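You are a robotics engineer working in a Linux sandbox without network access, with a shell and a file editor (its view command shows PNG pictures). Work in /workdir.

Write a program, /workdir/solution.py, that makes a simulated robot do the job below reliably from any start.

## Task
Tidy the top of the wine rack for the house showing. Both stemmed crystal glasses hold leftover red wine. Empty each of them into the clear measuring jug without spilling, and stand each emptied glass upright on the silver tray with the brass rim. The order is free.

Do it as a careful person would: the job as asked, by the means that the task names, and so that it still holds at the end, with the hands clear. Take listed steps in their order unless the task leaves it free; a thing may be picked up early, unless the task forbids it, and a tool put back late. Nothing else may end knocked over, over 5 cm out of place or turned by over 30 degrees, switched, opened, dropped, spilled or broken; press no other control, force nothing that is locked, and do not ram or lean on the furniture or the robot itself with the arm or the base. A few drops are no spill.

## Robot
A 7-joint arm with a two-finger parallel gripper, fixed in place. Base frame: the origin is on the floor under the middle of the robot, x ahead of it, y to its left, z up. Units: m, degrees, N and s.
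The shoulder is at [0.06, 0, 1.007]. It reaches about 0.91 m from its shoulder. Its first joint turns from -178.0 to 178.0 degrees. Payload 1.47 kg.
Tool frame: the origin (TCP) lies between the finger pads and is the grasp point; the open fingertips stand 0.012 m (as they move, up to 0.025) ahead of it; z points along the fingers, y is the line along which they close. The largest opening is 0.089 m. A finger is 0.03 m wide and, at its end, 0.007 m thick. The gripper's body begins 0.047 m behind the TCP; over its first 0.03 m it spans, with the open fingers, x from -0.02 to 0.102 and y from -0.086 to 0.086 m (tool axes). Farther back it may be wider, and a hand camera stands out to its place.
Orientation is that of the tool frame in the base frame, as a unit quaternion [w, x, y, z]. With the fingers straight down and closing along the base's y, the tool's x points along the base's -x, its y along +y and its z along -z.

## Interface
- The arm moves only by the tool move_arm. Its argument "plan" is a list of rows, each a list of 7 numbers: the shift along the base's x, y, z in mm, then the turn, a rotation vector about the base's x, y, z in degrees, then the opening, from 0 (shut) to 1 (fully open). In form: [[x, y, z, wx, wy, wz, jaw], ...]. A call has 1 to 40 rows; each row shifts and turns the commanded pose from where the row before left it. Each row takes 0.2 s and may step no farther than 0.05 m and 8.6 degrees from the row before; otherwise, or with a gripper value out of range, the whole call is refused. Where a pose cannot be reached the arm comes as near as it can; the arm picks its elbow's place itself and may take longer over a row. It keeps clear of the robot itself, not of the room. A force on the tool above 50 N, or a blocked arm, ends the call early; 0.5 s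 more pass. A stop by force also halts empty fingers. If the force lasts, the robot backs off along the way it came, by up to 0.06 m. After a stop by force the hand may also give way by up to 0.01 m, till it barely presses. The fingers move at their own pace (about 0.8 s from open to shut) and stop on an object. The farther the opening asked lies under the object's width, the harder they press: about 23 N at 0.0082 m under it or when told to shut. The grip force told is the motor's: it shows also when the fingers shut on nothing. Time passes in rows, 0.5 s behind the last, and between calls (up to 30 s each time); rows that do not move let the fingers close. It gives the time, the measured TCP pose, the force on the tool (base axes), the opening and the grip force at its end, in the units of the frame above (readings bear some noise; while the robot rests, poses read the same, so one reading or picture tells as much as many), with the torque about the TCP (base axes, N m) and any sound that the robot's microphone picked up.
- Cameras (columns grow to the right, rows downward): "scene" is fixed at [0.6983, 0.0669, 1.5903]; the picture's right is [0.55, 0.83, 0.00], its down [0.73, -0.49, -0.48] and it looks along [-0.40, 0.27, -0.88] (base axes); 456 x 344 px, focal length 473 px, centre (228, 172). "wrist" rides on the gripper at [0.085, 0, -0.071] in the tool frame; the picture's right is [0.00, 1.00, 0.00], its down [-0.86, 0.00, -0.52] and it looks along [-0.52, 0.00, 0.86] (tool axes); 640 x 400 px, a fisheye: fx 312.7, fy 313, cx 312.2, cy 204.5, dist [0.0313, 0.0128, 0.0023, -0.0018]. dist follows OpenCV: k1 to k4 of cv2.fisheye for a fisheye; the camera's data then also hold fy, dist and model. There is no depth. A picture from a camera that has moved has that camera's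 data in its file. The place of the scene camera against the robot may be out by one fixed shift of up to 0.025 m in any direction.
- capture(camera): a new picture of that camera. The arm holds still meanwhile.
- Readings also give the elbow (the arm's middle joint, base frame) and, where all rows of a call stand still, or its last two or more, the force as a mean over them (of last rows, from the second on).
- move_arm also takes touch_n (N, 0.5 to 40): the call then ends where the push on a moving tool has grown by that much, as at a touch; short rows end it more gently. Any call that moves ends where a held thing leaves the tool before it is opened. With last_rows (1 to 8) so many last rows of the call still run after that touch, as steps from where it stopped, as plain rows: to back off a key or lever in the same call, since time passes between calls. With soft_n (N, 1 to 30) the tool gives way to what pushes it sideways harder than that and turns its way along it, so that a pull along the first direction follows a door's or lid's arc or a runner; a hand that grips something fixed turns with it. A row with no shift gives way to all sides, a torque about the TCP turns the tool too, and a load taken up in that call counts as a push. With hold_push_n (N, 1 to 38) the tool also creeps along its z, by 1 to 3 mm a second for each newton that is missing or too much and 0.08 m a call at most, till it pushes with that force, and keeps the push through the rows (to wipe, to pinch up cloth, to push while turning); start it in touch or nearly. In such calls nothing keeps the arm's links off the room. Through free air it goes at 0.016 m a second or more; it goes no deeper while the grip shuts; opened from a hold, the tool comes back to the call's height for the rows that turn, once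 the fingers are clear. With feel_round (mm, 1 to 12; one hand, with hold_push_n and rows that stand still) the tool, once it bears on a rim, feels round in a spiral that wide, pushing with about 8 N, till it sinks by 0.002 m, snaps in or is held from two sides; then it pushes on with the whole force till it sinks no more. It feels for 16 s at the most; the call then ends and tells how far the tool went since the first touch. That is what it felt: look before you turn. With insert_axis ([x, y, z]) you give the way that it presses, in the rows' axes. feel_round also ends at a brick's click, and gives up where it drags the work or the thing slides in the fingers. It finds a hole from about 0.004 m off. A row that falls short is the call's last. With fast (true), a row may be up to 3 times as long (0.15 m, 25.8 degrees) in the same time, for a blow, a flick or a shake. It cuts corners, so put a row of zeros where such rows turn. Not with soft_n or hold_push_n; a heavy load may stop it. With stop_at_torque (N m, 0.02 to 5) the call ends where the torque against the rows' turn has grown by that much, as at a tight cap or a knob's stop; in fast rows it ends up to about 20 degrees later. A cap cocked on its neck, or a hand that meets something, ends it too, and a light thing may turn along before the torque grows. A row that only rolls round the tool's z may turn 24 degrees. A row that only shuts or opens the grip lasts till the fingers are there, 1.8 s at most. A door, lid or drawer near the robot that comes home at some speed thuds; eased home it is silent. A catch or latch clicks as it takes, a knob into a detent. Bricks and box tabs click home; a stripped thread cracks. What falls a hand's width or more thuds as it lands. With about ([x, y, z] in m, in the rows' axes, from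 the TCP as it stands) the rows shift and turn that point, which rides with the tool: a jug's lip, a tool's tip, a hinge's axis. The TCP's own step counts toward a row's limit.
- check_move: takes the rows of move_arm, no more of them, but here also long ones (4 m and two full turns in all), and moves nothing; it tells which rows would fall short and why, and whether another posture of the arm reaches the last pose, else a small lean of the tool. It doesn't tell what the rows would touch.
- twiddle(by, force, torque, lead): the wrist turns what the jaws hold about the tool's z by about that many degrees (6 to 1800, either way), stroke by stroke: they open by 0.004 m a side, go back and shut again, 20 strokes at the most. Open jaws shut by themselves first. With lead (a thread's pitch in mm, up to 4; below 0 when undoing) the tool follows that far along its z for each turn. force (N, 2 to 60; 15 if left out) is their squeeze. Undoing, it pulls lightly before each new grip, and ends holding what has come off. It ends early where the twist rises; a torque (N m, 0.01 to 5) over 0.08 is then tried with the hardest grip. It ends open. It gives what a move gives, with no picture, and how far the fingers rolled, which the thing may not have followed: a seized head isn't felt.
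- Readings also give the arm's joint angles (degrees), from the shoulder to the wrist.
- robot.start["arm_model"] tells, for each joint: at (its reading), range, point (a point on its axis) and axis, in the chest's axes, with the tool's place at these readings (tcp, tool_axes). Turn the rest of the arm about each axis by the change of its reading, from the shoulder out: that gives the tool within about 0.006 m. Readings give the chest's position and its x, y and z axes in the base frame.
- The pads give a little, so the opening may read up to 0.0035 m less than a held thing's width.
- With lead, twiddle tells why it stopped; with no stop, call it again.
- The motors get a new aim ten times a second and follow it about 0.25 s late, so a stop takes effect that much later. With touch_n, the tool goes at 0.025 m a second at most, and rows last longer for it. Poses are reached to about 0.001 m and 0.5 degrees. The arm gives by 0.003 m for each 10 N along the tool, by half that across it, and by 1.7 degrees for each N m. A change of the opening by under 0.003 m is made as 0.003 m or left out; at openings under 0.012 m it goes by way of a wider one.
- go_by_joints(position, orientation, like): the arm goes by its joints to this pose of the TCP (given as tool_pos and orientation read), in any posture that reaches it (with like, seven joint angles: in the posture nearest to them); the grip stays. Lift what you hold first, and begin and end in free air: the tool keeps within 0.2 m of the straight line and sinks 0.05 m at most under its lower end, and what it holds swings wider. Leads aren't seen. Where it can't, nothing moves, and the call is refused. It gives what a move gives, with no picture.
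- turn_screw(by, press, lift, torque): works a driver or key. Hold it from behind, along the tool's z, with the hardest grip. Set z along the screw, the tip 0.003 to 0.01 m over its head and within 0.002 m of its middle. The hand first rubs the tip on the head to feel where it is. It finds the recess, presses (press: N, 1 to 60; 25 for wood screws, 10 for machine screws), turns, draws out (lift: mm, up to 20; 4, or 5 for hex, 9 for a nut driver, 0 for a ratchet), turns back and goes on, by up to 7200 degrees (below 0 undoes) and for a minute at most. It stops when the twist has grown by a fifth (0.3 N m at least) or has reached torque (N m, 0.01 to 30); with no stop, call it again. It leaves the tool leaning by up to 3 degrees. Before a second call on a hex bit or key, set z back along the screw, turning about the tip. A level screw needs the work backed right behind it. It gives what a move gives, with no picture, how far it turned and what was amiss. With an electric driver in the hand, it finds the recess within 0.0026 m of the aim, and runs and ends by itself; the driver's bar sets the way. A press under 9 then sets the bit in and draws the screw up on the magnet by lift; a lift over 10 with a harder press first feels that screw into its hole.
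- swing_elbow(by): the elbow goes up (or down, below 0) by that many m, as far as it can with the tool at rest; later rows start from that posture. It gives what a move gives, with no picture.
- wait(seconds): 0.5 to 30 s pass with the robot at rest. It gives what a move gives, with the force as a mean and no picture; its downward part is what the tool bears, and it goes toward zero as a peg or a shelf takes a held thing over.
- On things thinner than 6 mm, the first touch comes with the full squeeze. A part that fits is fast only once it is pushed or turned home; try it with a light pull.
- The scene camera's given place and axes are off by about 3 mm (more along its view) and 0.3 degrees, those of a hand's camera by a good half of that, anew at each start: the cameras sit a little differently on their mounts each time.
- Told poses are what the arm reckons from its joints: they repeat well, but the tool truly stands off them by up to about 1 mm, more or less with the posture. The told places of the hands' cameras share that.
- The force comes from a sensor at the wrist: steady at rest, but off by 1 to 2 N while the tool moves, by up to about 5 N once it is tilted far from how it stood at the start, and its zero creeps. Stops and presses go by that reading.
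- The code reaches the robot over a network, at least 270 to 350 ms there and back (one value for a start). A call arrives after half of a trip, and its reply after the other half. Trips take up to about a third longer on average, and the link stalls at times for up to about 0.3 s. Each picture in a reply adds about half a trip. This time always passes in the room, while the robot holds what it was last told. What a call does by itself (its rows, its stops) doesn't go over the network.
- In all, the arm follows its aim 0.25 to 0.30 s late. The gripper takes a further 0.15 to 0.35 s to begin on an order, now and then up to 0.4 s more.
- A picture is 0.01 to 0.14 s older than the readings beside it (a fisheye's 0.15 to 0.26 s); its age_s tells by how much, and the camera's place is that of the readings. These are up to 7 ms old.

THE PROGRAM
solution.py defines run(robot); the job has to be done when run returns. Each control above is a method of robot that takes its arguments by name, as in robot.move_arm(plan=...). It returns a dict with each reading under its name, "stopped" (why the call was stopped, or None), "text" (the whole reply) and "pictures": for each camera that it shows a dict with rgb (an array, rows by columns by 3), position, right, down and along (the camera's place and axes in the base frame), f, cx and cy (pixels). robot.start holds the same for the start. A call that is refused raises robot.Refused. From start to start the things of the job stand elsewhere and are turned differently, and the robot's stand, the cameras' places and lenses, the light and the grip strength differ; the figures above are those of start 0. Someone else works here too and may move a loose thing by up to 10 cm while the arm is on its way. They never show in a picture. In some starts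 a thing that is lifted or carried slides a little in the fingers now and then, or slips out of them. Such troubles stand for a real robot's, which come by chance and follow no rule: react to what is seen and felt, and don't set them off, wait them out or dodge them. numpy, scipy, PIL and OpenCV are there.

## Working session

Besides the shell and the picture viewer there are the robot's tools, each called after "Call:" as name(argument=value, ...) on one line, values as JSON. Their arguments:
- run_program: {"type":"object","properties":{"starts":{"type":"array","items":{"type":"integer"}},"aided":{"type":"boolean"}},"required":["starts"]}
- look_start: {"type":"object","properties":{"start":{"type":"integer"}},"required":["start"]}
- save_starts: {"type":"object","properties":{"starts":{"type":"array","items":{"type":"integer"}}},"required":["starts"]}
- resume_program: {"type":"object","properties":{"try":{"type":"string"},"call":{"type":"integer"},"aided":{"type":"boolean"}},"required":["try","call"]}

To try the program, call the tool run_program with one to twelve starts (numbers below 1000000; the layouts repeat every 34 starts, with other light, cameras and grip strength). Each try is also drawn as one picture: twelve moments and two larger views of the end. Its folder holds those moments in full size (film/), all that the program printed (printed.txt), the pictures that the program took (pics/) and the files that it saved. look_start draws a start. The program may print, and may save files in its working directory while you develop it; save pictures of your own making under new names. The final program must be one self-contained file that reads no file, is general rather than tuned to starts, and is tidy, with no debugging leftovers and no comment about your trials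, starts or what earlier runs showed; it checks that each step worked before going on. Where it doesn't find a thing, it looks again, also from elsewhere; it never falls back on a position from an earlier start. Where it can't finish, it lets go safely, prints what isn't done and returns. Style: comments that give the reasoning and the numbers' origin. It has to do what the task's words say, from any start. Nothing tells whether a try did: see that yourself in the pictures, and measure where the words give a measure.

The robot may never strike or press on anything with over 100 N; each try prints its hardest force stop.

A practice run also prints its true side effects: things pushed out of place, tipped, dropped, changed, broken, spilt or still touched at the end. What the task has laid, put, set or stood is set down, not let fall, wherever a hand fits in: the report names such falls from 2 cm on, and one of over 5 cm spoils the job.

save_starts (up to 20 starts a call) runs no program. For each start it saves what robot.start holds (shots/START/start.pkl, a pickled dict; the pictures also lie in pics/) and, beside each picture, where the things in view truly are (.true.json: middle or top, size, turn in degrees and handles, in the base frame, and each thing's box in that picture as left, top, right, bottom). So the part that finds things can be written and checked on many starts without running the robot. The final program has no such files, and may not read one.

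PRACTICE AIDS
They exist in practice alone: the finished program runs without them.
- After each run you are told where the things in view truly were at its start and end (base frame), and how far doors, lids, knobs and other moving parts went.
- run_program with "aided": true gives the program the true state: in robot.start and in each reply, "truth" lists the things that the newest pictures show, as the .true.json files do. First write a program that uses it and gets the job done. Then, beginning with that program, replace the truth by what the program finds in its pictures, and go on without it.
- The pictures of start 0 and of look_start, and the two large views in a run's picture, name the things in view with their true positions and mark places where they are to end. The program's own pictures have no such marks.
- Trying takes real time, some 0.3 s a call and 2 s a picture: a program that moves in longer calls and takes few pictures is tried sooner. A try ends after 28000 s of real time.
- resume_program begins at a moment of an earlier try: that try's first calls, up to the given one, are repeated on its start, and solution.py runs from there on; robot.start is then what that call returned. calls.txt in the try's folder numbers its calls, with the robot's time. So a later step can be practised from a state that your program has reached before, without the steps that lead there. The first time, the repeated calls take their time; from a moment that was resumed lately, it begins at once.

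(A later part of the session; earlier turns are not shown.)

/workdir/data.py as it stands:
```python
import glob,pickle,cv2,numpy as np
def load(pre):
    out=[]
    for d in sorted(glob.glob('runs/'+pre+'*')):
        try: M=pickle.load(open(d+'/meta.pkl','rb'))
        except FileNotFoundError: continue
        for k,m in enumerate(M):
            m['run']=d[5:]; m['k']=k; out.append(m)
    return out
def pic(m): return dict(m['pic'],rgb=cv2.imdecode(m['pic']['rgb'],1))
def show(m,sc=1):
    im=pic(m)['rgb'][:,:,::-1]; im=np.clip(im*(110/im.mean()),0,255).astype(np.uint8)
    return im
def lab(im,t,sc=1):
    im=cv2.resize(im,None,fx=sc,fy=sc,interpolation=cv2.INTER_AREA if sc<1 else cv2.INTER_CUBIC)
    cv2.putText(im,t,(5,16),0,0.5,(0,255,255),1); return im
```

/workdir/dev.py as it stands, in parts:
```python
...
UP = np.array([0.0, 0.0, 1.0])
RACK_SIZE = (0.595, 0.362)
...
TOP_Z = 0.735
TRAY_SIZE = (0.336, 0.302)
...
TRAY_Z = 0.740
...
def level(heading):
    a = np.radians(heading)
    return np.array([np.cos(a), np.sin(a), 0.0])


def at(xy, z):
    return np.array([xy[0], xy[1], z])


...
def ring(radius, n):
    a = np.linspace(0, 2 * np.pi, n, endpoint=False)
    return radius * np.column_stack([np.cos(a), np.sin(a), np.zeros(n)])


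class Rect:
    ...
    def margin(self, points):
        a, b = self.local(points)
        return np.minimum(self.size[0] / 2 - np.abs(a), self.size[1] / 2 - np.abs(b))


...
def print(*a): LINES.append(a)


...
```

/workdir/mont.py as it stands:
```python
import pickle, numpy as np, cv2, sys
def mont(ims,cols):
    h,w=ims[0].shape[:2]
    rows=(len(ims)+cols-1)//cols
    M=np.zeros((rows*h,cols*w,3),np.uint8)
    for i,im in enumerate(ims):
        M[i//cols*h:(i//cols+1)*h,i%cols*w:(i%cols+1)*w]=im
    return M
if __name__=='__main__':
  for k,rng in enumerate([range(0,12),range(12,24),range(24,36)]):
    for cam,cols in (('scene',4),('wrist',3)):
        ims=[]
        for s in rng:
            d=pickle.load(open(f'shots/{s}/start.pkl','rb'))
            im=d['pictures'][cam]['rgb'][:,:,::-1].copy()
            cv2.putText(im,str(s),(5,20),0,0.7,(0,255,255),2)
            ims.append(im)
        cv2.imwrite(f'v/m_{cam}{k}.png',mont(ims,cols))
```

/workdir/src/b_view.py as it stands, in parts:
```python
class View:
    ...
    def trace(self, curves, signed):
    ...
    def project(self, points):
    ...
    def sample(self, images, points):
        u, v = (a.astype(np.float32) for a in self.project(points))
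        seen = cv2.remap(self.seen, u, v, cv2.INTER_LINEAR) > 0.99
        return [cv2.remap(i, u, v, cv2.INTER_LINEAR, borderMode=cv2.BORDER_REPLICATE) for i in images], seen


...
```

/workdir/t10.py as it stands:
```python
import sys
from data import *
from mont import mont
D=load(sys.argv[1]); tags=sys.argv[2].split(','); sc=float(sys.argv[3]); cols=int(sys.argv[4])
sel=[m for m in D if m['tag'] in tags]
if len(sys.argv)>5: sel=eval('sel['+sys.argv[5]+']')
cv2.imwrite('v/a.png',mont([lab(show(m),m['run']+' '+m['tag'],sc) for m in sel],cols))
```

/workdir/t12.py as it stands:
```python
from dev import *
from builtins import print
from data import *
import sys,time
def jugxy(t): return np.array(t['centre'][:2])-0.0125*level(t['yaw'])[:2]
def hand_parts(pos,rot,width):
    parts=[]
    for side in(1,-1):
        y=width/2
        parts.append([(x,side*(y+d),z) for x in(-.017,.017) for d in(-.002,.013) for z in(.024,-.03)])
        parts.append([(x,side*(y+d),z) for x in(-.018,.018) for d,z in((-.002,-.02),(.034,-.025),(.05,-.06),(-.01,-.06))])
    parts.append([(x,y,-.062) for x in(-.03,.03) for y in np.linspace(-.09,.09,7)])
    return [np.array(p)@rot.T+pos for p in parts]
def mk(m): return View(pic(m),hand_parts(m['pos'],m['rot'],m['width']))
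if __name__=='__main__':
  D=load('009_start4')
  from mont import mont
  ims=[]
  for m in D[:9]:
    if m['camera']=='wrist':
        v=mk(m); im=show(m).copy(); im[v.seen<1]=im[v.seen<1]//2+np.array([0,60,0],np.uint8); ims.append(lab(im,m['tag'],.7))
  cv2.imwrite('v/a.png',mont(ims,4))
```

View /workdir/v/a.png

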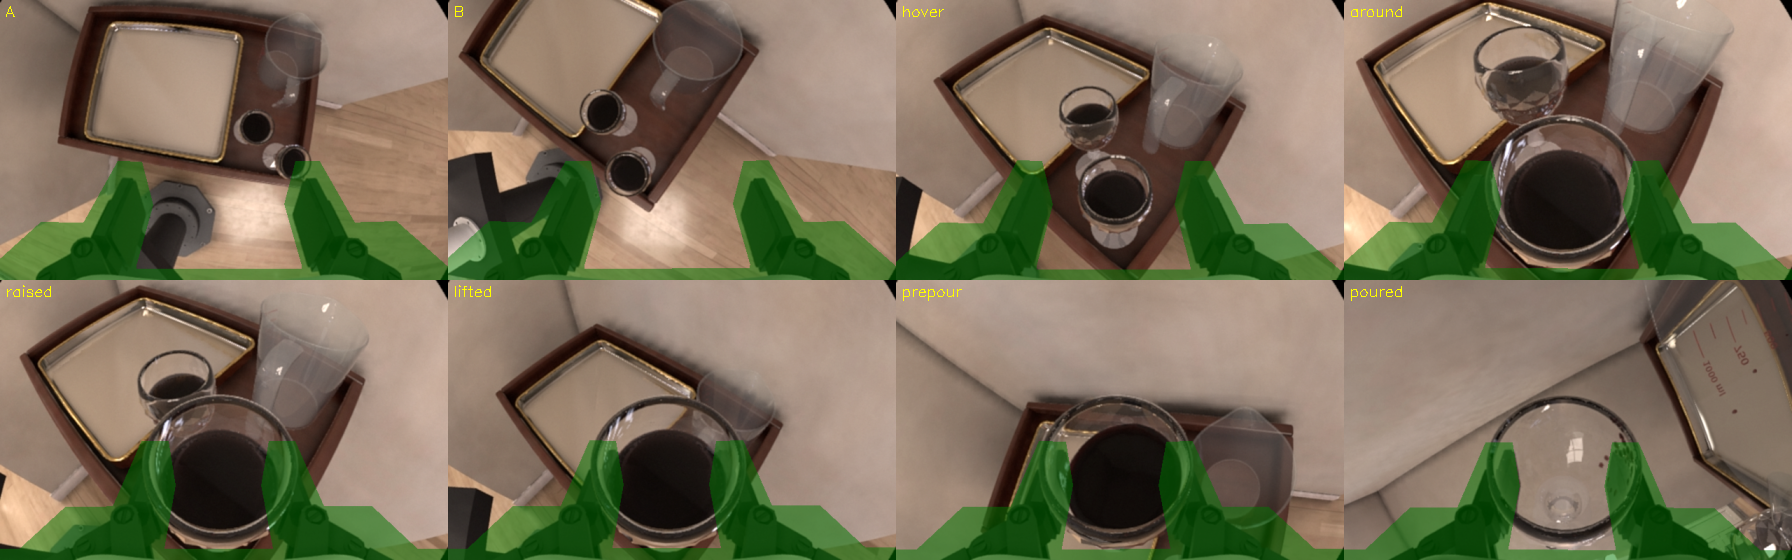

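```bash
cd /workdir && cat > t13.py <<'E'
from t12 import *
def spots(rack,step):
    a,b=np.meshgrid(np.arange(-0.27,0.2701,step),np.arange(-0.153,0.1531,step))
    return (rack.centre+a[...,None]*rack.along+b[...,None]*rack.back).reshape(-1,3)
def circ(P,z,r,n=32): return (P+np.asarray(z)[...,None]*UP)[:,None,:]+ring(r,n)
def gscore(v,P,base):
    rim=v.trace(circ(P,base+0.137,0.0262),False)
    foot=v.trace(circ(P,base+0.003,0.031),True)
    (l,),seen=v.sample([v.light],circ(P,base+0.095,0.012,8))
    dark=(np.clip((0.45-l)/0.2,0,1)*seen).mean(axis=1)
    return np.array([rim,foot,dark])
def jscore(v,P):
    z=np.zeros(len(P))
    rim=v.trace(circ(P,z+0.879,0.0575,48),False)
    inner=-v.trace(circ(P,z+0.879,0.055,48),True)
    base=np.abs(v.trace(circ(P,z+0.748,0.048,48),True))
    return np.array([rim,inner,base])
if __name__=='__main__':
  D=load('008')+load('009')+load('010'); out=[]
  for m in D:
    if m['tag'] in('A','B','hover','prepour','left'):
        rack=Rect(m['rack'][0],m['rack'][1],RACK_SIZE)
        tt=[t for t in m['truth'] if 'tray' in t['name']]
        if not tt: continue
        tt=tt[0]
        tray=Rect(tt.get('top',tt.get('centre')),tt['yaw'],TRAY_SIZE)
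        P=spots(rack,0.003); base=np.where(tray.margin(P)>0,TRAY_Z,TOP_Z)
        v=mk(m)
        out.append(dict(run=m['run'],k=m['k'],tag=m['tag'],truth=m['truth'],rack=m['rack'],g=gscore(v,P,base).astype(np.float16),j=jscore(v,P).astype(np.float16)))
  pickle.dump(out,open('v/scores.pkl','wb'))
E
time python3 t13.py
```

```text
real	2m54.995s
user	2m38.300s
sys	0m25.185s
```

```bash
cd /workdir && cat > t14.py <<'E'
from t13 import *
S=pickle.load(open('v/scores.pkl','rb'))
def ev(tags,key,f,name,excl,pick=lambda t,s:True,pair=False):
    R=[]
    for i,s in enumerate(S):
        if s['tag'] not in tags: continue
        P=spots(Rect(s['rack'][0],s['rack'][1],RACK_SIZE),0.003)
        sc=f(s[key].astype(float))
        if pair:
            if S[i-1]['tag']!='A': continue
            sc=(sc+f(S[i-1][key].astype(float)))/2
        T=[t for t in s['truth'] if name in t['name']]
        if any(t['tilt']>3 for t in s['truth'] if 'glass' in t['name']) and s['tag']!='prepour': continue
        xy=[jugxy(t) if name=='jug' else np.array(t['centre'][:2]) for t in T]
        if not xy: continue
        d=np.array([np.linalg.norm(P[:,:2]-c,axis=1) for c in xy])
        false=sc[d.min(0)>excl].max()
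        for t,dd in zip(T,d):
            if pick(t,s):
                j=np.argmax(np.where(dd<excl,sc,-9)); R.append((sc[j],false,dd[j],s['run'],s['k']))
    a=np.array([r[:3] for r in R]); w=min(R,key=lambda r:r[0]-r[1])
    print(tags,pair,name,len(R),'true min %.2f p10 %.2f med %.2f | false max %.2f med %.2f | err med %.1f max %.1f'%(a[:,0].min(),np.percentile(a[:,0],10),np.median(a[:,0]),a[:,1].max(),np.median(a[:,1]),np.median(a[:,2])*1e3,a[:,2].max()*1e3),'worst %.2f %.2f'%w[:2],w[3:])
full=lambda t,s:t['centre'][2]<0.806
emp=lambda t,s:t['centre'][2]>0.806
for nm,f in (('rim',lambda g:g[0]),('rim+foot',lambda g:g[0]+g[1]),('all',lambda g:g[0]+g[1]+0.3*g[2])):
    print(nm)
    for tags,pair in((['A'],0),(['B'],0),(['B'],1),(['hover'],0)):
        ev(tags,'g',f,'glass',0.02,full,pair)
    for tags,pair in((['A'],0),(['B'],1),(['left'],0)):
        ev(tags,'g',f,'glass',0.02,emp,pair)
for nm,f in (('rim',lambda g:g[0]),('rim+inner',lambda g:g[0]+g[1]),('all',lambda g:g[0]+g[1]+g[2]),('rim+base',lambda g:g[0]+g[2])):
    print(nm)
    for tags,pair in((['A'],0),(['B'],0),(['B'],1),(['hover'],0),(['prepour'],0)):
        ev(tags,'j',f,'jug',0.02,pair=pair)
E
python3 t14.py
```

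```text
rim
['A'] 0 glass 74 true min 0.35 p10 0.51 med 0.70 | false max 0.57 med 0.40 | err med 4.9 max 14.8 worst 0.35 0.47 ('009_start9', 0)
['B'] 0 glass 74 true min 0.57 p10 0.66 med 0.71 | false max 0.47 med 0.40 | err med 3.5 max 10.3 worst 0.59 0.41 ('008_start0', 2)
['B'] 1 glass 74 true min 0.36 p10 0.40 med 0.62 | false max 0.55 med 0.29 | err med 4.6 max 18.2 worst 0.40 0.55 ('009_start15', 2)
['hover'] 0 glass 74 true min 0.62 p10 0.67 med 0.74 | false max 0.56 med 0.49 | err med 2.5 max 6.6 worst 0.62 0.56 ('009_start9', 16)
['A'] 0 glass 64 true min 0.38 p10 0.45 med 0.65 | false max 0.59 med 0.37 | err med 3.8 max 8.2 worst 0.43 0.59 ('008_start7', 26)
['B'] 1 glass 64 true min 0.19 p10 0.25 med 0.46 | false max 0.39 med 0.30 | err med 4.1 max 10.1 worst 0.25 0.35 ('009_start15', 15)
['left'] 0 glass 66 true min 0.27 p10 0.52 med 0.72 | false max 0.39 med 0.32 | err med 2.2 max 7.3 worst 0.27 0.26 ('010_start1', 12)
rim+foot
['A'] 0 glass 74 true min 0.34 p10 0.74 med 1.08 | false max 0.82 med 0.71 | err med 4.4 max 9.0 worst 0.34 0.73 ('009_start13', 0)
['B'] 0 glass 74 true min 0.48 p10 0.94 med 1.16 | false max 0.81 med 0.66 | err med 3.4 max 5.9 worst 0.50 0.72 ('010_start10', 2)
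['B'] 1 glass 74 true min 0.46 p10 0.67 med 0.94 | false max 0.90 med 0.56 | err med 4.0 max 18.9 worst 0.69 0.90 ('009_start15', 2)
['hover'] 0 glass 74 true min 0.74 p10 1.03 med 1.19 | false max 0.93 med 0.70 | err med 2.2 max 6.0 worst 0.74 0.70 ('010_start10', 3)
['A'] 0 glass 64 true min 1.12 p10 1.21 med 1.32 | false max 0.85 med 0.72 | err med 2.9 max 5.7 worst 1.12 0.73 ('009_start16', 13)
['B'] 1 glass 64 true min 0.70 p10 0.80 med 1.19 | false max 0.64 med 0.56 | err med 2.7 max 5.9 worst 0.74 0.57 ('008_start12', 28)
['left'] 0 glass 66 true min 0.39 p10 0.76 med 1.02 | false max 0.69 med 0.55 | err med 2.1 max 6.8 worst 0.39 0.48 ('010_start1', 25)
all
['A'] 0 glass 74 true min 0.64 p10 1.04 med 1.33 | false max 1.01 med 0.81 | err med 4.1 max 9.0 worst 0.64 0.87 ('009_start13', 0)
['B'] 0 glass 74 true min 0.78 p10 1.24 med 1.46 | false max 1.03 med 0.90 | err med 3.4 max 5.9 worst 0.85 0.84 ('008_start10', 2)
['B'] 1 glass 74 true min 0.75 p10 0.87 med 1.20 | false max 1.07 med 0.73 | err med 4.5 max 18.9 worst 0.84 1.07 ('009_start15', 2)
['hover'] 0 glass 74 true min 0.83 p10 1.30 med 1.45 | false max 0.94 med 0.77 | err med 2.2 max 7.8 worst 0.89 0.83 ('008_start10', 3)
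['A'] 0 glass 64 true min 1.12 p10 1.21 med 1.32 | false max 1.05 med 0.81 | err med 2.9 max 5.7 worst 1.25 0.99 ('010_start2', 26)
['B'] 1 glass 64 true min 0.70 p10 0.80 med 1.19 | false max 0.83 med 0.69 | err med 2.7 max 5.9 worst 0.72 0.71 ('010_start5', 15)
['left'] 0 glass 66 true min 0.39 p10 0.76 med 1.02 | false max 0.85 med 0.67 | err med 2.1 max 6.8 worst 0.39 0.58 ('010_start1', 25)
rim
['A'] 0 jug 69 true min 0.37 p10 0.46 med 0.54 | false max 0.49 med 0.36 | err med 3.6 max 6.7 worst 0.40 0.36 ('008_start10', 26)
['B'] 0 jug 70 true min 0.38 p10 0.40 med 0.50 | false max 0.43 med 0.30 | err med 3.0 max 6.1 worst 0.40 0.34 ('010_start10', 2)
['B'] 1 jug 69 true min 0.21 p10 0.32 med 0.47 | false max 0.33 med 0.24 | err med 3.2 max 18.8 worst 0.21 0.25 ('010_start10', 2)
['hover'] 0 jug 48 true min 0.12 p10 0.21 med 0.26 | false max 0.39 med 0.33 | err med 3.6 max 6.8 worst 0.15 0.34 ('009_start13', 16)
['prepour'] 0 jug 48 true min 0.24 p10 0.26 med 0.32 | false max 0.62 med 0.46 | err med 4.5 max 9.2 worst 0.31 0.61 ('010_start3', 7)
rim+inner
['A'] 0 jug 69 true min 0.80 p10 0.91 med 1.08 | false max 0.76 med 0.61 | err med 3.9 max 6.9 worst 0.80 0.64 ('010_start5', 0)
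['B'] 0 jug 70 true min 0.63 p10 0.71 med 0.94 | false max 0.92 med 0.60 | err med 2.8 max 5.2 worst 0.74 0.74 ('010_start5', 2)
['B'] 1 jug 69 true min 0.41 p10 0.58 med 0.88 | false max 0.70 med 0.41 | err med 3.5 max 18.8 worst 0.42 0.52 ('009_start5', 2)
['hover'] 0 jug 48 true min 0.19 p10 0.30 med 0.47 | false max 0.85 med 0.67 | err med 3.2 max 7.6 worst 0.19 0.74 ('009_start5', 3)
['prepour'] 0 jug 48 true min 0.40 p10 0.41 med 0.57 | false max 1.23 med 0.79 | err med 4.9 max 18.1 worst 0.41 1.23 ('010_start3', 7)
all
['A'] 0 jug 69 true min 1.19 p10 1.41 med 1.61 | false max 1.04 med 0.85 | err med 3.9 max 6.9 worst 1.19 0.88 ('010_start5', 13)
['B'] 0 jug 70 true min 0.88 p10 1.14 med 1.48 | false max 1.12 med 0.78 | err med 2.8 max 4.8 worst 0.88 0.64 ('009_start1', 2)
['B'] 1 jug 69 true min 0.82 p10 0.90 med 1.41 | false max 0.99 med 0.61 | err med 3.4 max 17.8 worst 0.85 0.76 ('010_start1', 2)
['hover'] 0 jug 48 true min 0.30 p10 0.55 med 0.77 | false max 1.08 med 0.82 | err med 3.1 max 7.1 worst 0.30 0.85 ('009_start13', 16)
['prepour'] 0 jug 48 true min 0.64 p10 0.69 med 0.85 | false max 1.33 med 0.95 | err med 2.6 max 6.1 worst 0.78 1.26 ('010_start3', 7)
rim+base
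['A'] 0 jug 69 true min 0.71 p10 0.92 med 1.07 | false max 0.73 med 0.66 | err med 3.9 max 6.9 worst 0.71 0.66 ('010_start5', 13)
['B'] 0 jug 70 true min 0.68 p10 0.84 med 1.09 | false max 0.65 med 0.57 | err med 3.0 max 6.4 worst 0.79 0.65 ('010_start0', 2)
['B'] 1 jug 69 true min 0.55 p10 0.66 med 0.96 | false max 0.63 med 0.50 | err med 3.1 max 19.4 worst 0.57 0.54 ('008_start7', 2)
['hover'] 0 jug 48 true min 0.12 p10 0.44 med 0.59 | false max 0.82 med 0.65 | err med 4.3 max 13.8 worst 0.12 0.78 ('009_start16', 16)
['prepour'] 0 jug 48 true min 0.51 p10 0.59 med 0.65 | false max 0.87 med 0.63 | err med 2.6 max 6.1 worst 0.51 0.87 ('009_start2', 20)
```

```bash
cd /workdir && cat > t15.py <<'E'
from t13 import *
D=load('009')+load('008')
off=np.stack(np.meshgrid(np.arange(-.008,.0081,.0008),np.arange(-.008,.0081,.0008)),-1).reshape(-1,2)
res={}
for m in D:
    if m['tag'] in('A','B','hover','around'):
        v=View(pic(m))
        for t in m['truth']:
            if 'glass' in t['name'] and t['centre'][2]<0.806 and t['tilt']==0:
                c=np.array(t['centre'][:2])
                if m['tag'] in('hover','around') and np.linalg.norm(c-m['pos'][:2])>0.05: continue
                P=np.column_stack([c+off,np.zeros(len(off))]); b=np.full(len(P),TOP_Z)
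                r=v.axes[0][:2]/np.linalg.norm(v.axes[0][:2]); f=np.array([-r[1],r[0]])
                feats=dict(line=v.trace(circ(P,b+0.137,0.0262),False),foot=v.trace(circ(P,b+0.003,0.031),True))
                feats['band']=v.trace(circ(P,b+0.137,0.0245),True)-v.trace(circ(P,b+0.137,0.029),True)
                for k,s in feats.items():
                    e=off[np.argmax(s)]
                    res.setdefault((m['tag'],k),[]).append((e@r*1e3,e@f*1e3,s.max()))
for k,a in sorted(res.items()):
    a=np.array(a); print(k,len(a),'med',np.median(a,0).round(2),'mad',(1.48*np.median(abs(a-np.median(a,0)),0)).round(2),'max',abs(a).max(0).round(1))
E
python3 t15.py; python3 t10.py 009 hover 1 4 "0:24:3"
```

```text
('A', 'band') 52 med [0.55 2.96 0.46] mad [2.88 2.34 0.14] max [ 9.8 11.2  0.8]
('A', 'foot') 52 med [-3.63 -0.44  0.43] mad [1.59 2.33 0.32] max [11.1 11.2  0.9]
('A', 'line') 52 med [-3.12 -0.57  0.73] mad [2.78 2.81 0.03] max [ 8.9 11.1  0.8]
('B', 'band') 52 med [-0.27 -0.8   0.53] mad [2.65 1.97 0.12] max [8.4 7.5 1. ]
('B', 'foot') 52 med [-0.07 -0.05  0.52] mad [2.81 2.44 0.14] max [9.3 8.3 0.8]
('B', 'line') 52 med [-2.12  0.69  0.75] mad [2.92 2.52 0.04] max [6.5 7.5 0.8]
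('around', 'band') 34 med [-0.92 -1.26  0.58] mad [2.06 2.59 0.18] max [6.2 5.2 1. ]
('around', 'foot') 34 med [ 1.32 -1.43  0.12] mad [4.96 4.28 0.03] max [8.8 8.3 0.3]
('around', 'line') 34 med [-0.42 -0.44  0.75] mad [1.69 2.28 0.05] max [4.3 5.3 0.9]
('hover', 'band') 34 med [-1.8  -2.15  0.66] mad [1.27 1.59 0.14] max [4.3 4.8 0.9]
('hover', 'foot') 34 med [-1.   -1.41  0.49] mad [1.71 2.37 0.03] max [5.1 4.  0.6]
('hover', 'line') 34 med [-1.39  0.04  0.76] mad [1.45 1.92 0.04] max [5.  4.9 0.9]
```

View /workdir/v/a.png

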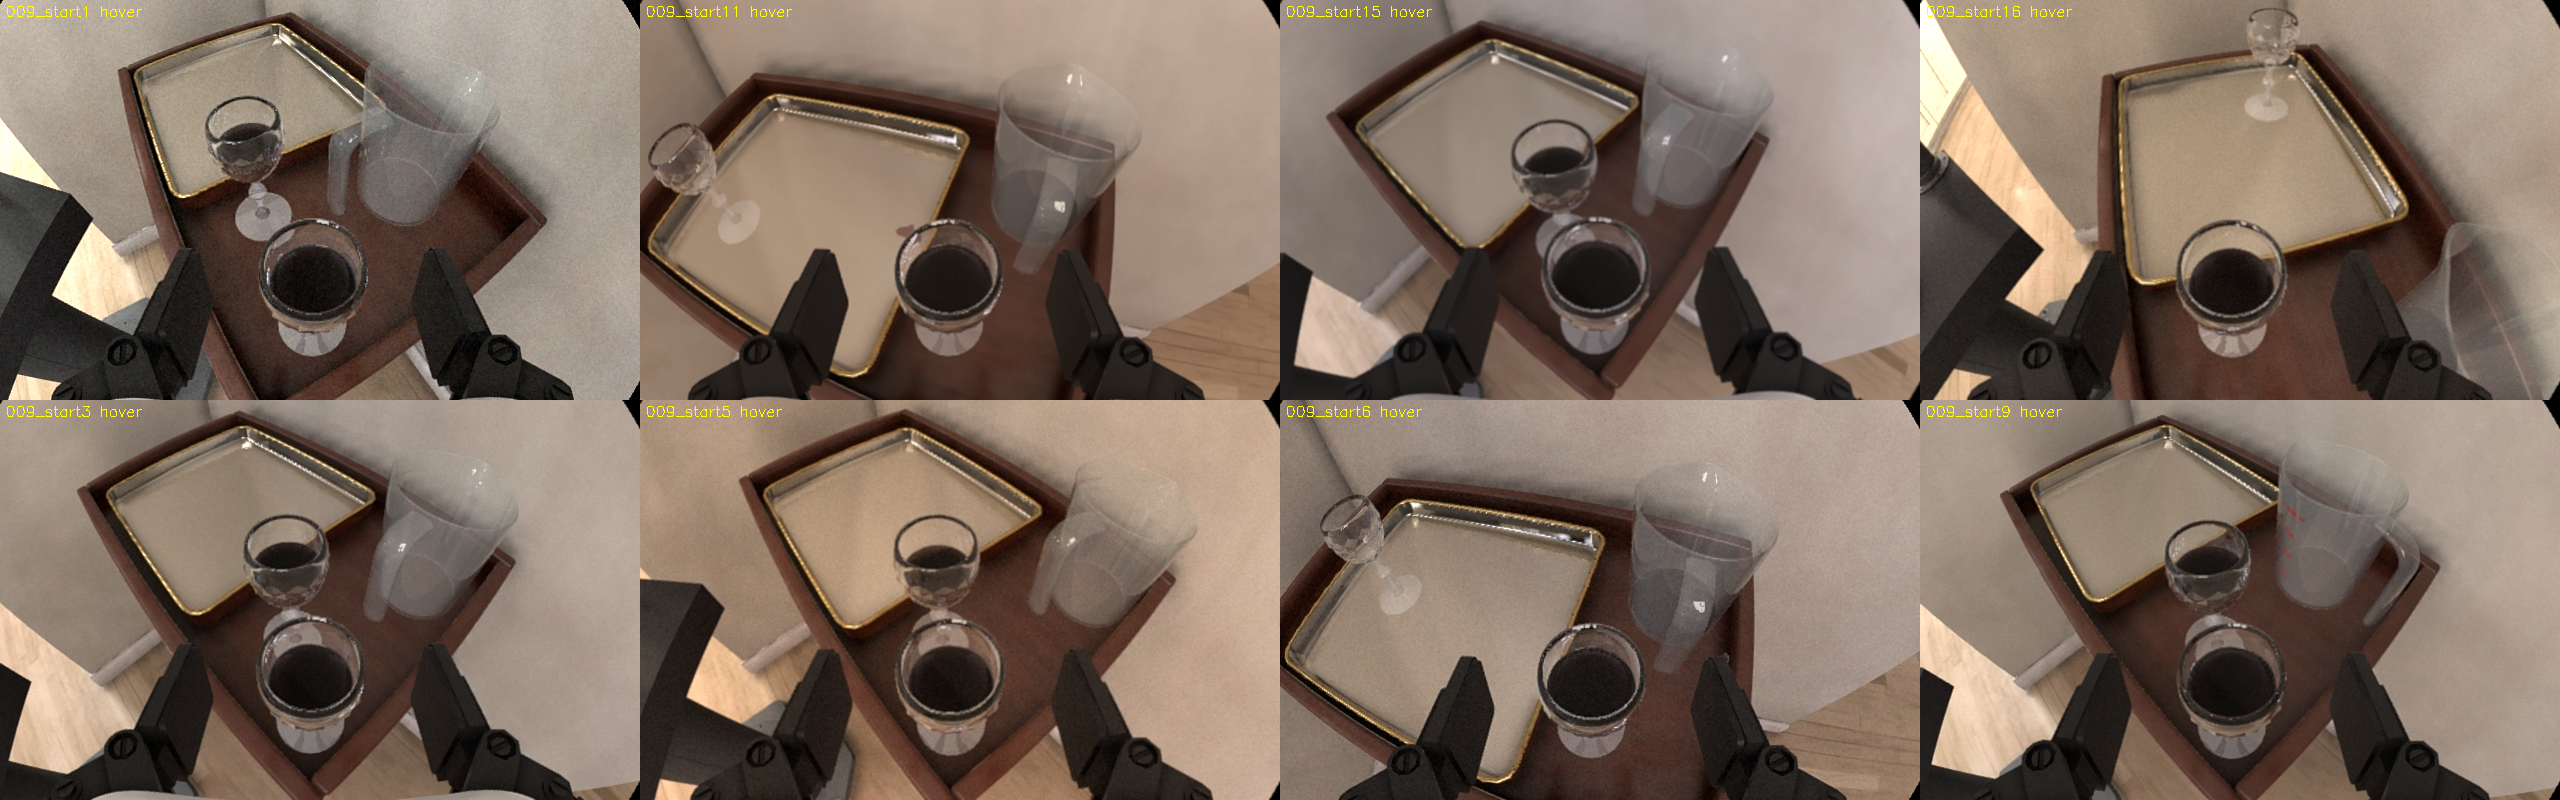

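```bash
cd /workdir && cat > t16.py <<'E'
from t13 import *
def circles(centres, axes, radius, n=40):
    a = np.cross(axes, [0.6, 0.8, 0.0]); a /= np.linalg.norm(a, axis=-1, keepdims=True)
    b = np.cross(axes, a); r = ring(radius, n)
    return centres[:, None] + r[:, :1] * a[:, None] + r[:, 1:2] * b[:, None]
def climb(score, start, spread, rounds=10, n=300):
    rng = np.random.default_rng(0); best = np.array(start, float); spread=np.array(spread,float)
    for _ in range(rounds):
        tries = np.vstack([best, best + spread * rng.standard_normal((n, len(best)))])
        s = score(tries); top = np.argsort(-s)[:n // 12]
        best = tries[top[0]]; spread = 0.5*spread+0.5*tries[top].std(axis=0)
    return best, float(s[top[0]])
if __name__=='__main__':
  D=load('009')+load('008')
  rs=np.arange(0.022,0.0321,0.0005)
  for tags in(['around','raised','lifted'],['emptied','overtray','lowtray']):
    A=[];B=[]
    for m in D:
        if m['tag'] in tags and m['width']>0.05:
            t=min([t for t in m['truth'] if 'glass' in t['name']],key=lambda t:np.linalg.norm(np.array(t['centre'])-m['pos']))
            if t['tilt']>0 or np.linalg.norm(np.array(t['centre'])-m['pos'])>0.05: continue
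            v=View(pic(m)); c0=np.array(t['centre'])+0.068*UP
            up=lambda X:np.tile(UP,(len(X),1))
            sc=lambda X: v.trace(circles(X,up(X),0.0245),True)-v.trace(circles(X,up(X),0.0285),True)
            c,s=climb(sc,c0,[.003,.003,.003])
            A.append([v.trace(circles(c[None],UP[None],r),True)[0] for r in rs]); B.append((*(c-c0)*1e3,s))
    print(tags,len(A)); print(' '.join('%4.1f'%(r*1e3) for r in rs)); print(' '.join('%4.0f'%(100*x) for x in np.mean(A,0))); print(np.median(B,0),np.std(B,0),np.min(B,0))
E
python3 t16.py; python3 - <<'E'
from data import *
from mont import mont
D=load('009_start4')+load('009_start1')[:13]+load('010_start1')[:13]
sel=[m for m in D if m['tag'] in('lifted','overtray')]
cv2.imwrite('v/a.png',mont([lab(show(m)[130:400,170:470],m['run']+m['tag'],2) for m in sel],4))
E
```

```text
['around', 'raised', 'lifted'] 74
22.0 22.5 23.0 23.5 24.0 24.5 25.0 25.5 26.0 26.5 27.0 27.5 28.0 28.5 29.0 29.5 30.0 30.5 31.0 31.5 32.0
 -16  -25  -32  -19   31   64   51   22  -18  -38  -31  -23  -25  -29  -14    3    9    8    3   -0   -3
[-0.61326546 -1.73696979  0.88416448  0.95629181] [1.48738793 2.24320155 2.66648328 0.19651853] [ -3.68993892  -6.39303534 -10.05318001   0.47423389]
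['emptied', 'overtray', 'lowtray'] 50
22.0 22.5 23.0 23.5 24.0 24.5 25.0 25.5 26.0 26.5 27.0 27.5 28.0 28.5 29.0 29.5 30.0 30.5 31.0 31.5 32.0
  -6   -8   -7    5   32   63   55   33   12  -15  -27  -37  -51  -53  -31   -9    2    3    0   -1   -2
[-0.58705144 -1.5644357  -0.17518741  1.18978146] [1.31678937 1.67167725 2.04532167 0.16356446] [-2.62334879 -4.4437577  -4.94016421  0.6177034 ]
```

View /workdir/v/a.png

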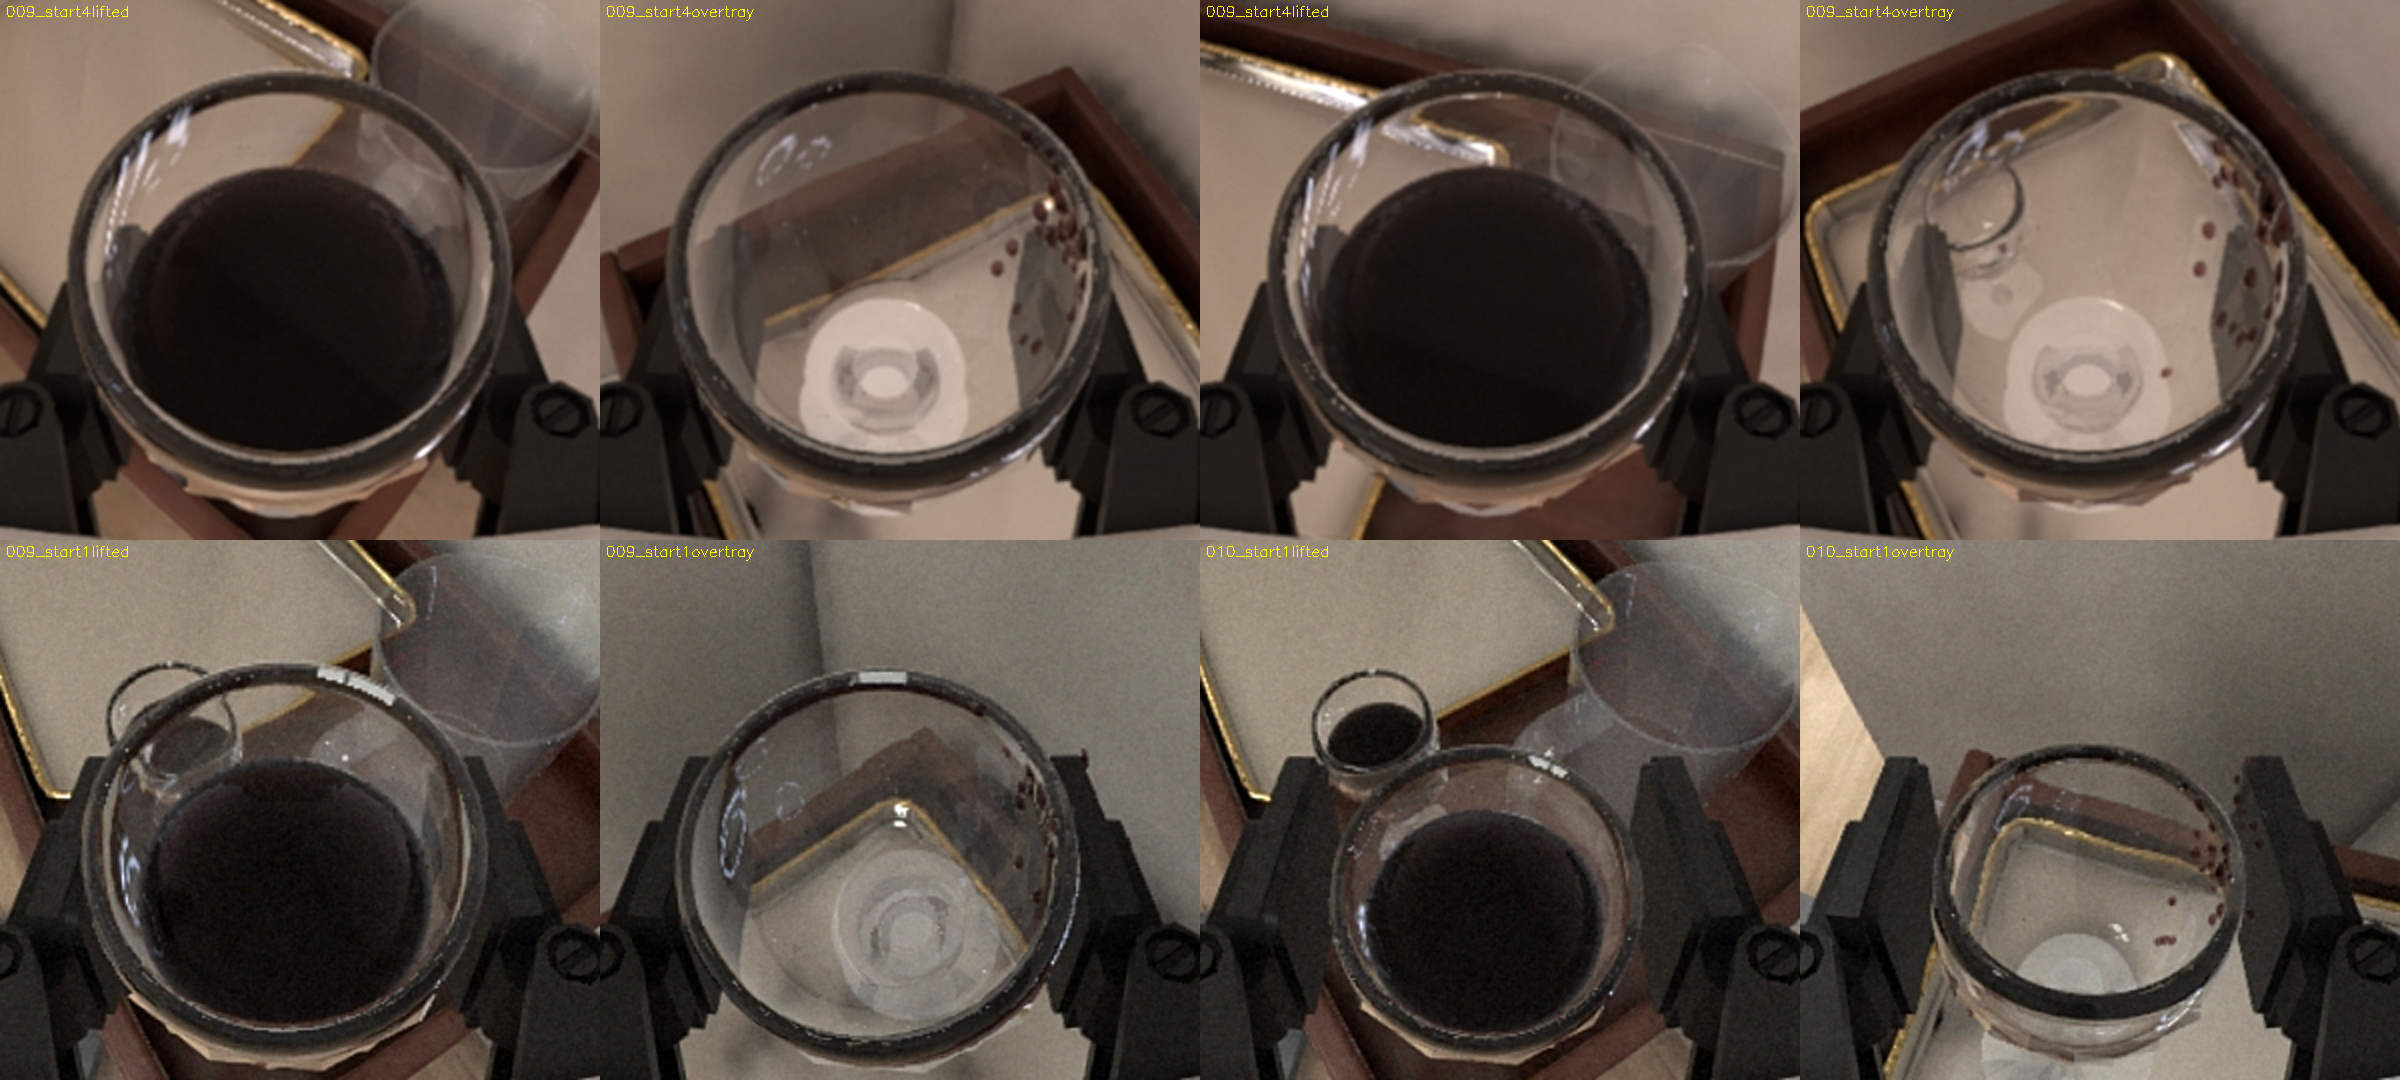

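```bash
cd /workdir && cat > t17.py <<'E'
from t16 import *
D=load('009')+load('008')
hs=np.r_[np.arange(0,0.012,0.003),np.arange(0.055,0.095,0.004)]; rs=np.arange(0.008,0.034,0.001); A=[]; W=[]
for m in D:
    if m['tag'] in ['emptied','overtray','lowtray','raised'] and m['width']>0.05:
        t=min([t for t in m['truth'] if 'glass' in t['name']],key=lambda t:np.linalg.norm(np.array(t['centre'])-m['pos']))
        if t['tilt']>0 or np.linalg.norm(np.array(t['centre'])-m['pos'])>0.05: continue
        v=View(pic(m)); c0=np.array(t['centre'])+0.068*UP
        up=lambda X:np.tile(UP,(len(X),1))
        sc=lambda X: v.trace(circles(X,up(X),0.0247),True)-v.trace(circles(X,up(X),0.0283),True)
        c,s=climb(sc,c0,[.003,.003,.003])
        if m['tag']=='raised':
            H=np.arange(0.08,0.125,0.002);R=np.arange(0.022,0.031,0.0005)
            S=np.array([[-v.trace(circles((c+(h-0.137)*UP)[None],UP[None],r),True)[0] for r in R] for h in H]); i=np.unravel_index(S.argmax(),S.shape); W.append((round(H[i[0]]*1e3),round(R[i[1]]*1e3,1),round(float(S.max()),2)))
        else: A.append([[v.trace(circles((c+(h-0.137)*UP)[None],UP[None],r),True)[0] for r in rs] for h in hs])
print('     ',' '.join('%3.0f'%(r*1e3) for r in rs))
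for h,row in zip(hs,np.mean(A,0)): print('%.3f'%h,' '.join('%3.0f'%(100*x) for x in row))
print(sorted(W))
E
python3 t17.py
```

```text
        8   9  10  11  12  13  14  15  16  17  18  19  20  21  22  23  24  25  26  27  28  29  30  31  32  33
0.000  -5  -7 -10 -10  -3   8  15  17  15  15  14  10   3  -5 -12 -15 -14 -14 -14 -11  -3   7  12  13   9   6
0.003  -9  -8  -8  -8  -2   9  16  18  17  16  14   8  -1  -8 -13 -14 -13 -13 -12  -6   1   8  11  11   9   6
0.006 -12  -8  -6  -6  -0  10  18  19  18  16  12   4  -4  -9 -12 -14 -13 -11  -6  -1   3   7   9  10   9   6
0.009 -15  -7  -4  -4   1  12  19  20  19  15   8   1  -6  -9 -11 -14 -11  -5  -0   2   2   4   7  11  10   7
0.055  -6  -9 -10 -22 -28 -16  -6  -3   2  11  19  26  38  44  39  29  16   4  -2  -6  -8  -4   4  11  14  13
0.059 -15 -18 -11  -8 -18 -21 -13  -2   7  12  20  32  46  52  42  23   6  -1  -4  -6  -8  -5   5  16  15  10
0.063 -15 -20  -9  -0 -15 -28 -14   3   9  12  25  45  57  51  30  14   3  -3  -5  -6  -8  -3  10  18  14   6
0.067  -6  -8 -10 -10 -16 -22 -10   2   7  17  42  60  50  34  21  11   3  -2  -6  -6  -6   2  14  17   9   3
0.071  14  -0 -22 -23 -12  -9  -9  -2  11  40  57  46  31  25  18  12   5  -2  -5  -4   1   7  12  12   6   3
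0.075  21  -8 -28 -25 -10  -2  -7   3  33  52  40  25  24  21  19  12   6   0  -2   3   5   5   5   8   6   3
0.079  13 -12 -20 -24 -13  -1   9  25  39  33  22  18  21  20  17  14  10   4   4   7   3  -1   3   9   5   3
0.083  16  -4 -16 -19 -12  10  30  30  23  17  13  15  18  19  18  18  13  10   8   4  -1  -3   1   6   4   4
0.087  22   3 -11  -7   4  18  26  23  11   8   8  13  17  20  20  20  18  15   8   1  -3  -6  -2   6   7   6
0.091  16  12   8  10  12  11  13  15   8   2   6  12  20  21  18  23  25  17   8  -2  -7  -8  -1   8   7   4
[(102, np.float64(30.0), 0.66), (108, np.float64(25.5), 0.74), (108, np.float64(26.5), 0.72), (116, np.float64(22.0), 0.75), (116, np.float64(22.5), 0.7), (116, np.float64(22.5), 0.72), (116, np.float64(22.5), 0.74), (116, np.float64(23.0), 0.79), (116, np.float64(24.5), 0.7), (118, np.float64(22.0), 0.69), (118, np.float64(22.0), 0.77), (118, np.float64(22.5), 0.79), (118, np.float64(22.5), 0.84), (118, np.float64(22.5), 0.85), (118, np.float64(23.0), 0.75), (118, np.float64(23.0), 0.76), (120, np.float64(22.0), 0.8), (122, np.float64(22.5), 0.74), (122, np.float64(22.5), 0.77)]
```

```bash
cd /workdir && cat > t18.py <<'E'
from t16 import *
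from mont import mont
D=load('009_start9')+load('009_start16')+load('008_start0')+load('008_start10')+load('009_start4')
ims=[]
for m in D:
    if m['tag'] in('A','B','hover') and m['k']<4:
        t=[t for t in m['truth'] if 'jug' in t['name']]
        if not t: continue
        t=t[0]; v=View(pic(m)); c=at(jugxy(t),0); w=level(t['yaw']); s=level(t['yaw']+90)
        im=cv2.resize(show(m),None,fx=2.5,fy=2.5,interpolation=cv2.INTER_CUBIC)
        P=[c+r*w+z*UP+k*s for r,z in((.062,.862),(.075,.864),(.087,.860),(.094,.848),(.096,.83),(.094,.81),(.092,.79),(.089,.77)) for k in(-.008,.008)]
        P+=[c+r*level(t['yaw']+180+a)+.879*UP for a,r in((-40,.0575),(-30,.058),(-20,.061),(-10,.066),(0,.071),(10,.066),(20,.061),(30,.058),(40,.0575))]
        u,vv=v.project(np.array(P))
        for a,b in zip(u,vv): cv2.circle(im,(int((a+.5)*2.5),int((b+.5)*2.5)),1,(0,255,0),-1)
        u,vv=v.project(c+.83*UP+0.015*w); im=cv2.getRectSubPix(im,(480,480),(float(u)*2.5,float(vv)*2.5))
        ims.append(lab(im,m['run']+m['tag']))
cv2.imwrite('v/a.png',mont(ims,5))
E
python3 t18.py
```

```text
(no output)
```

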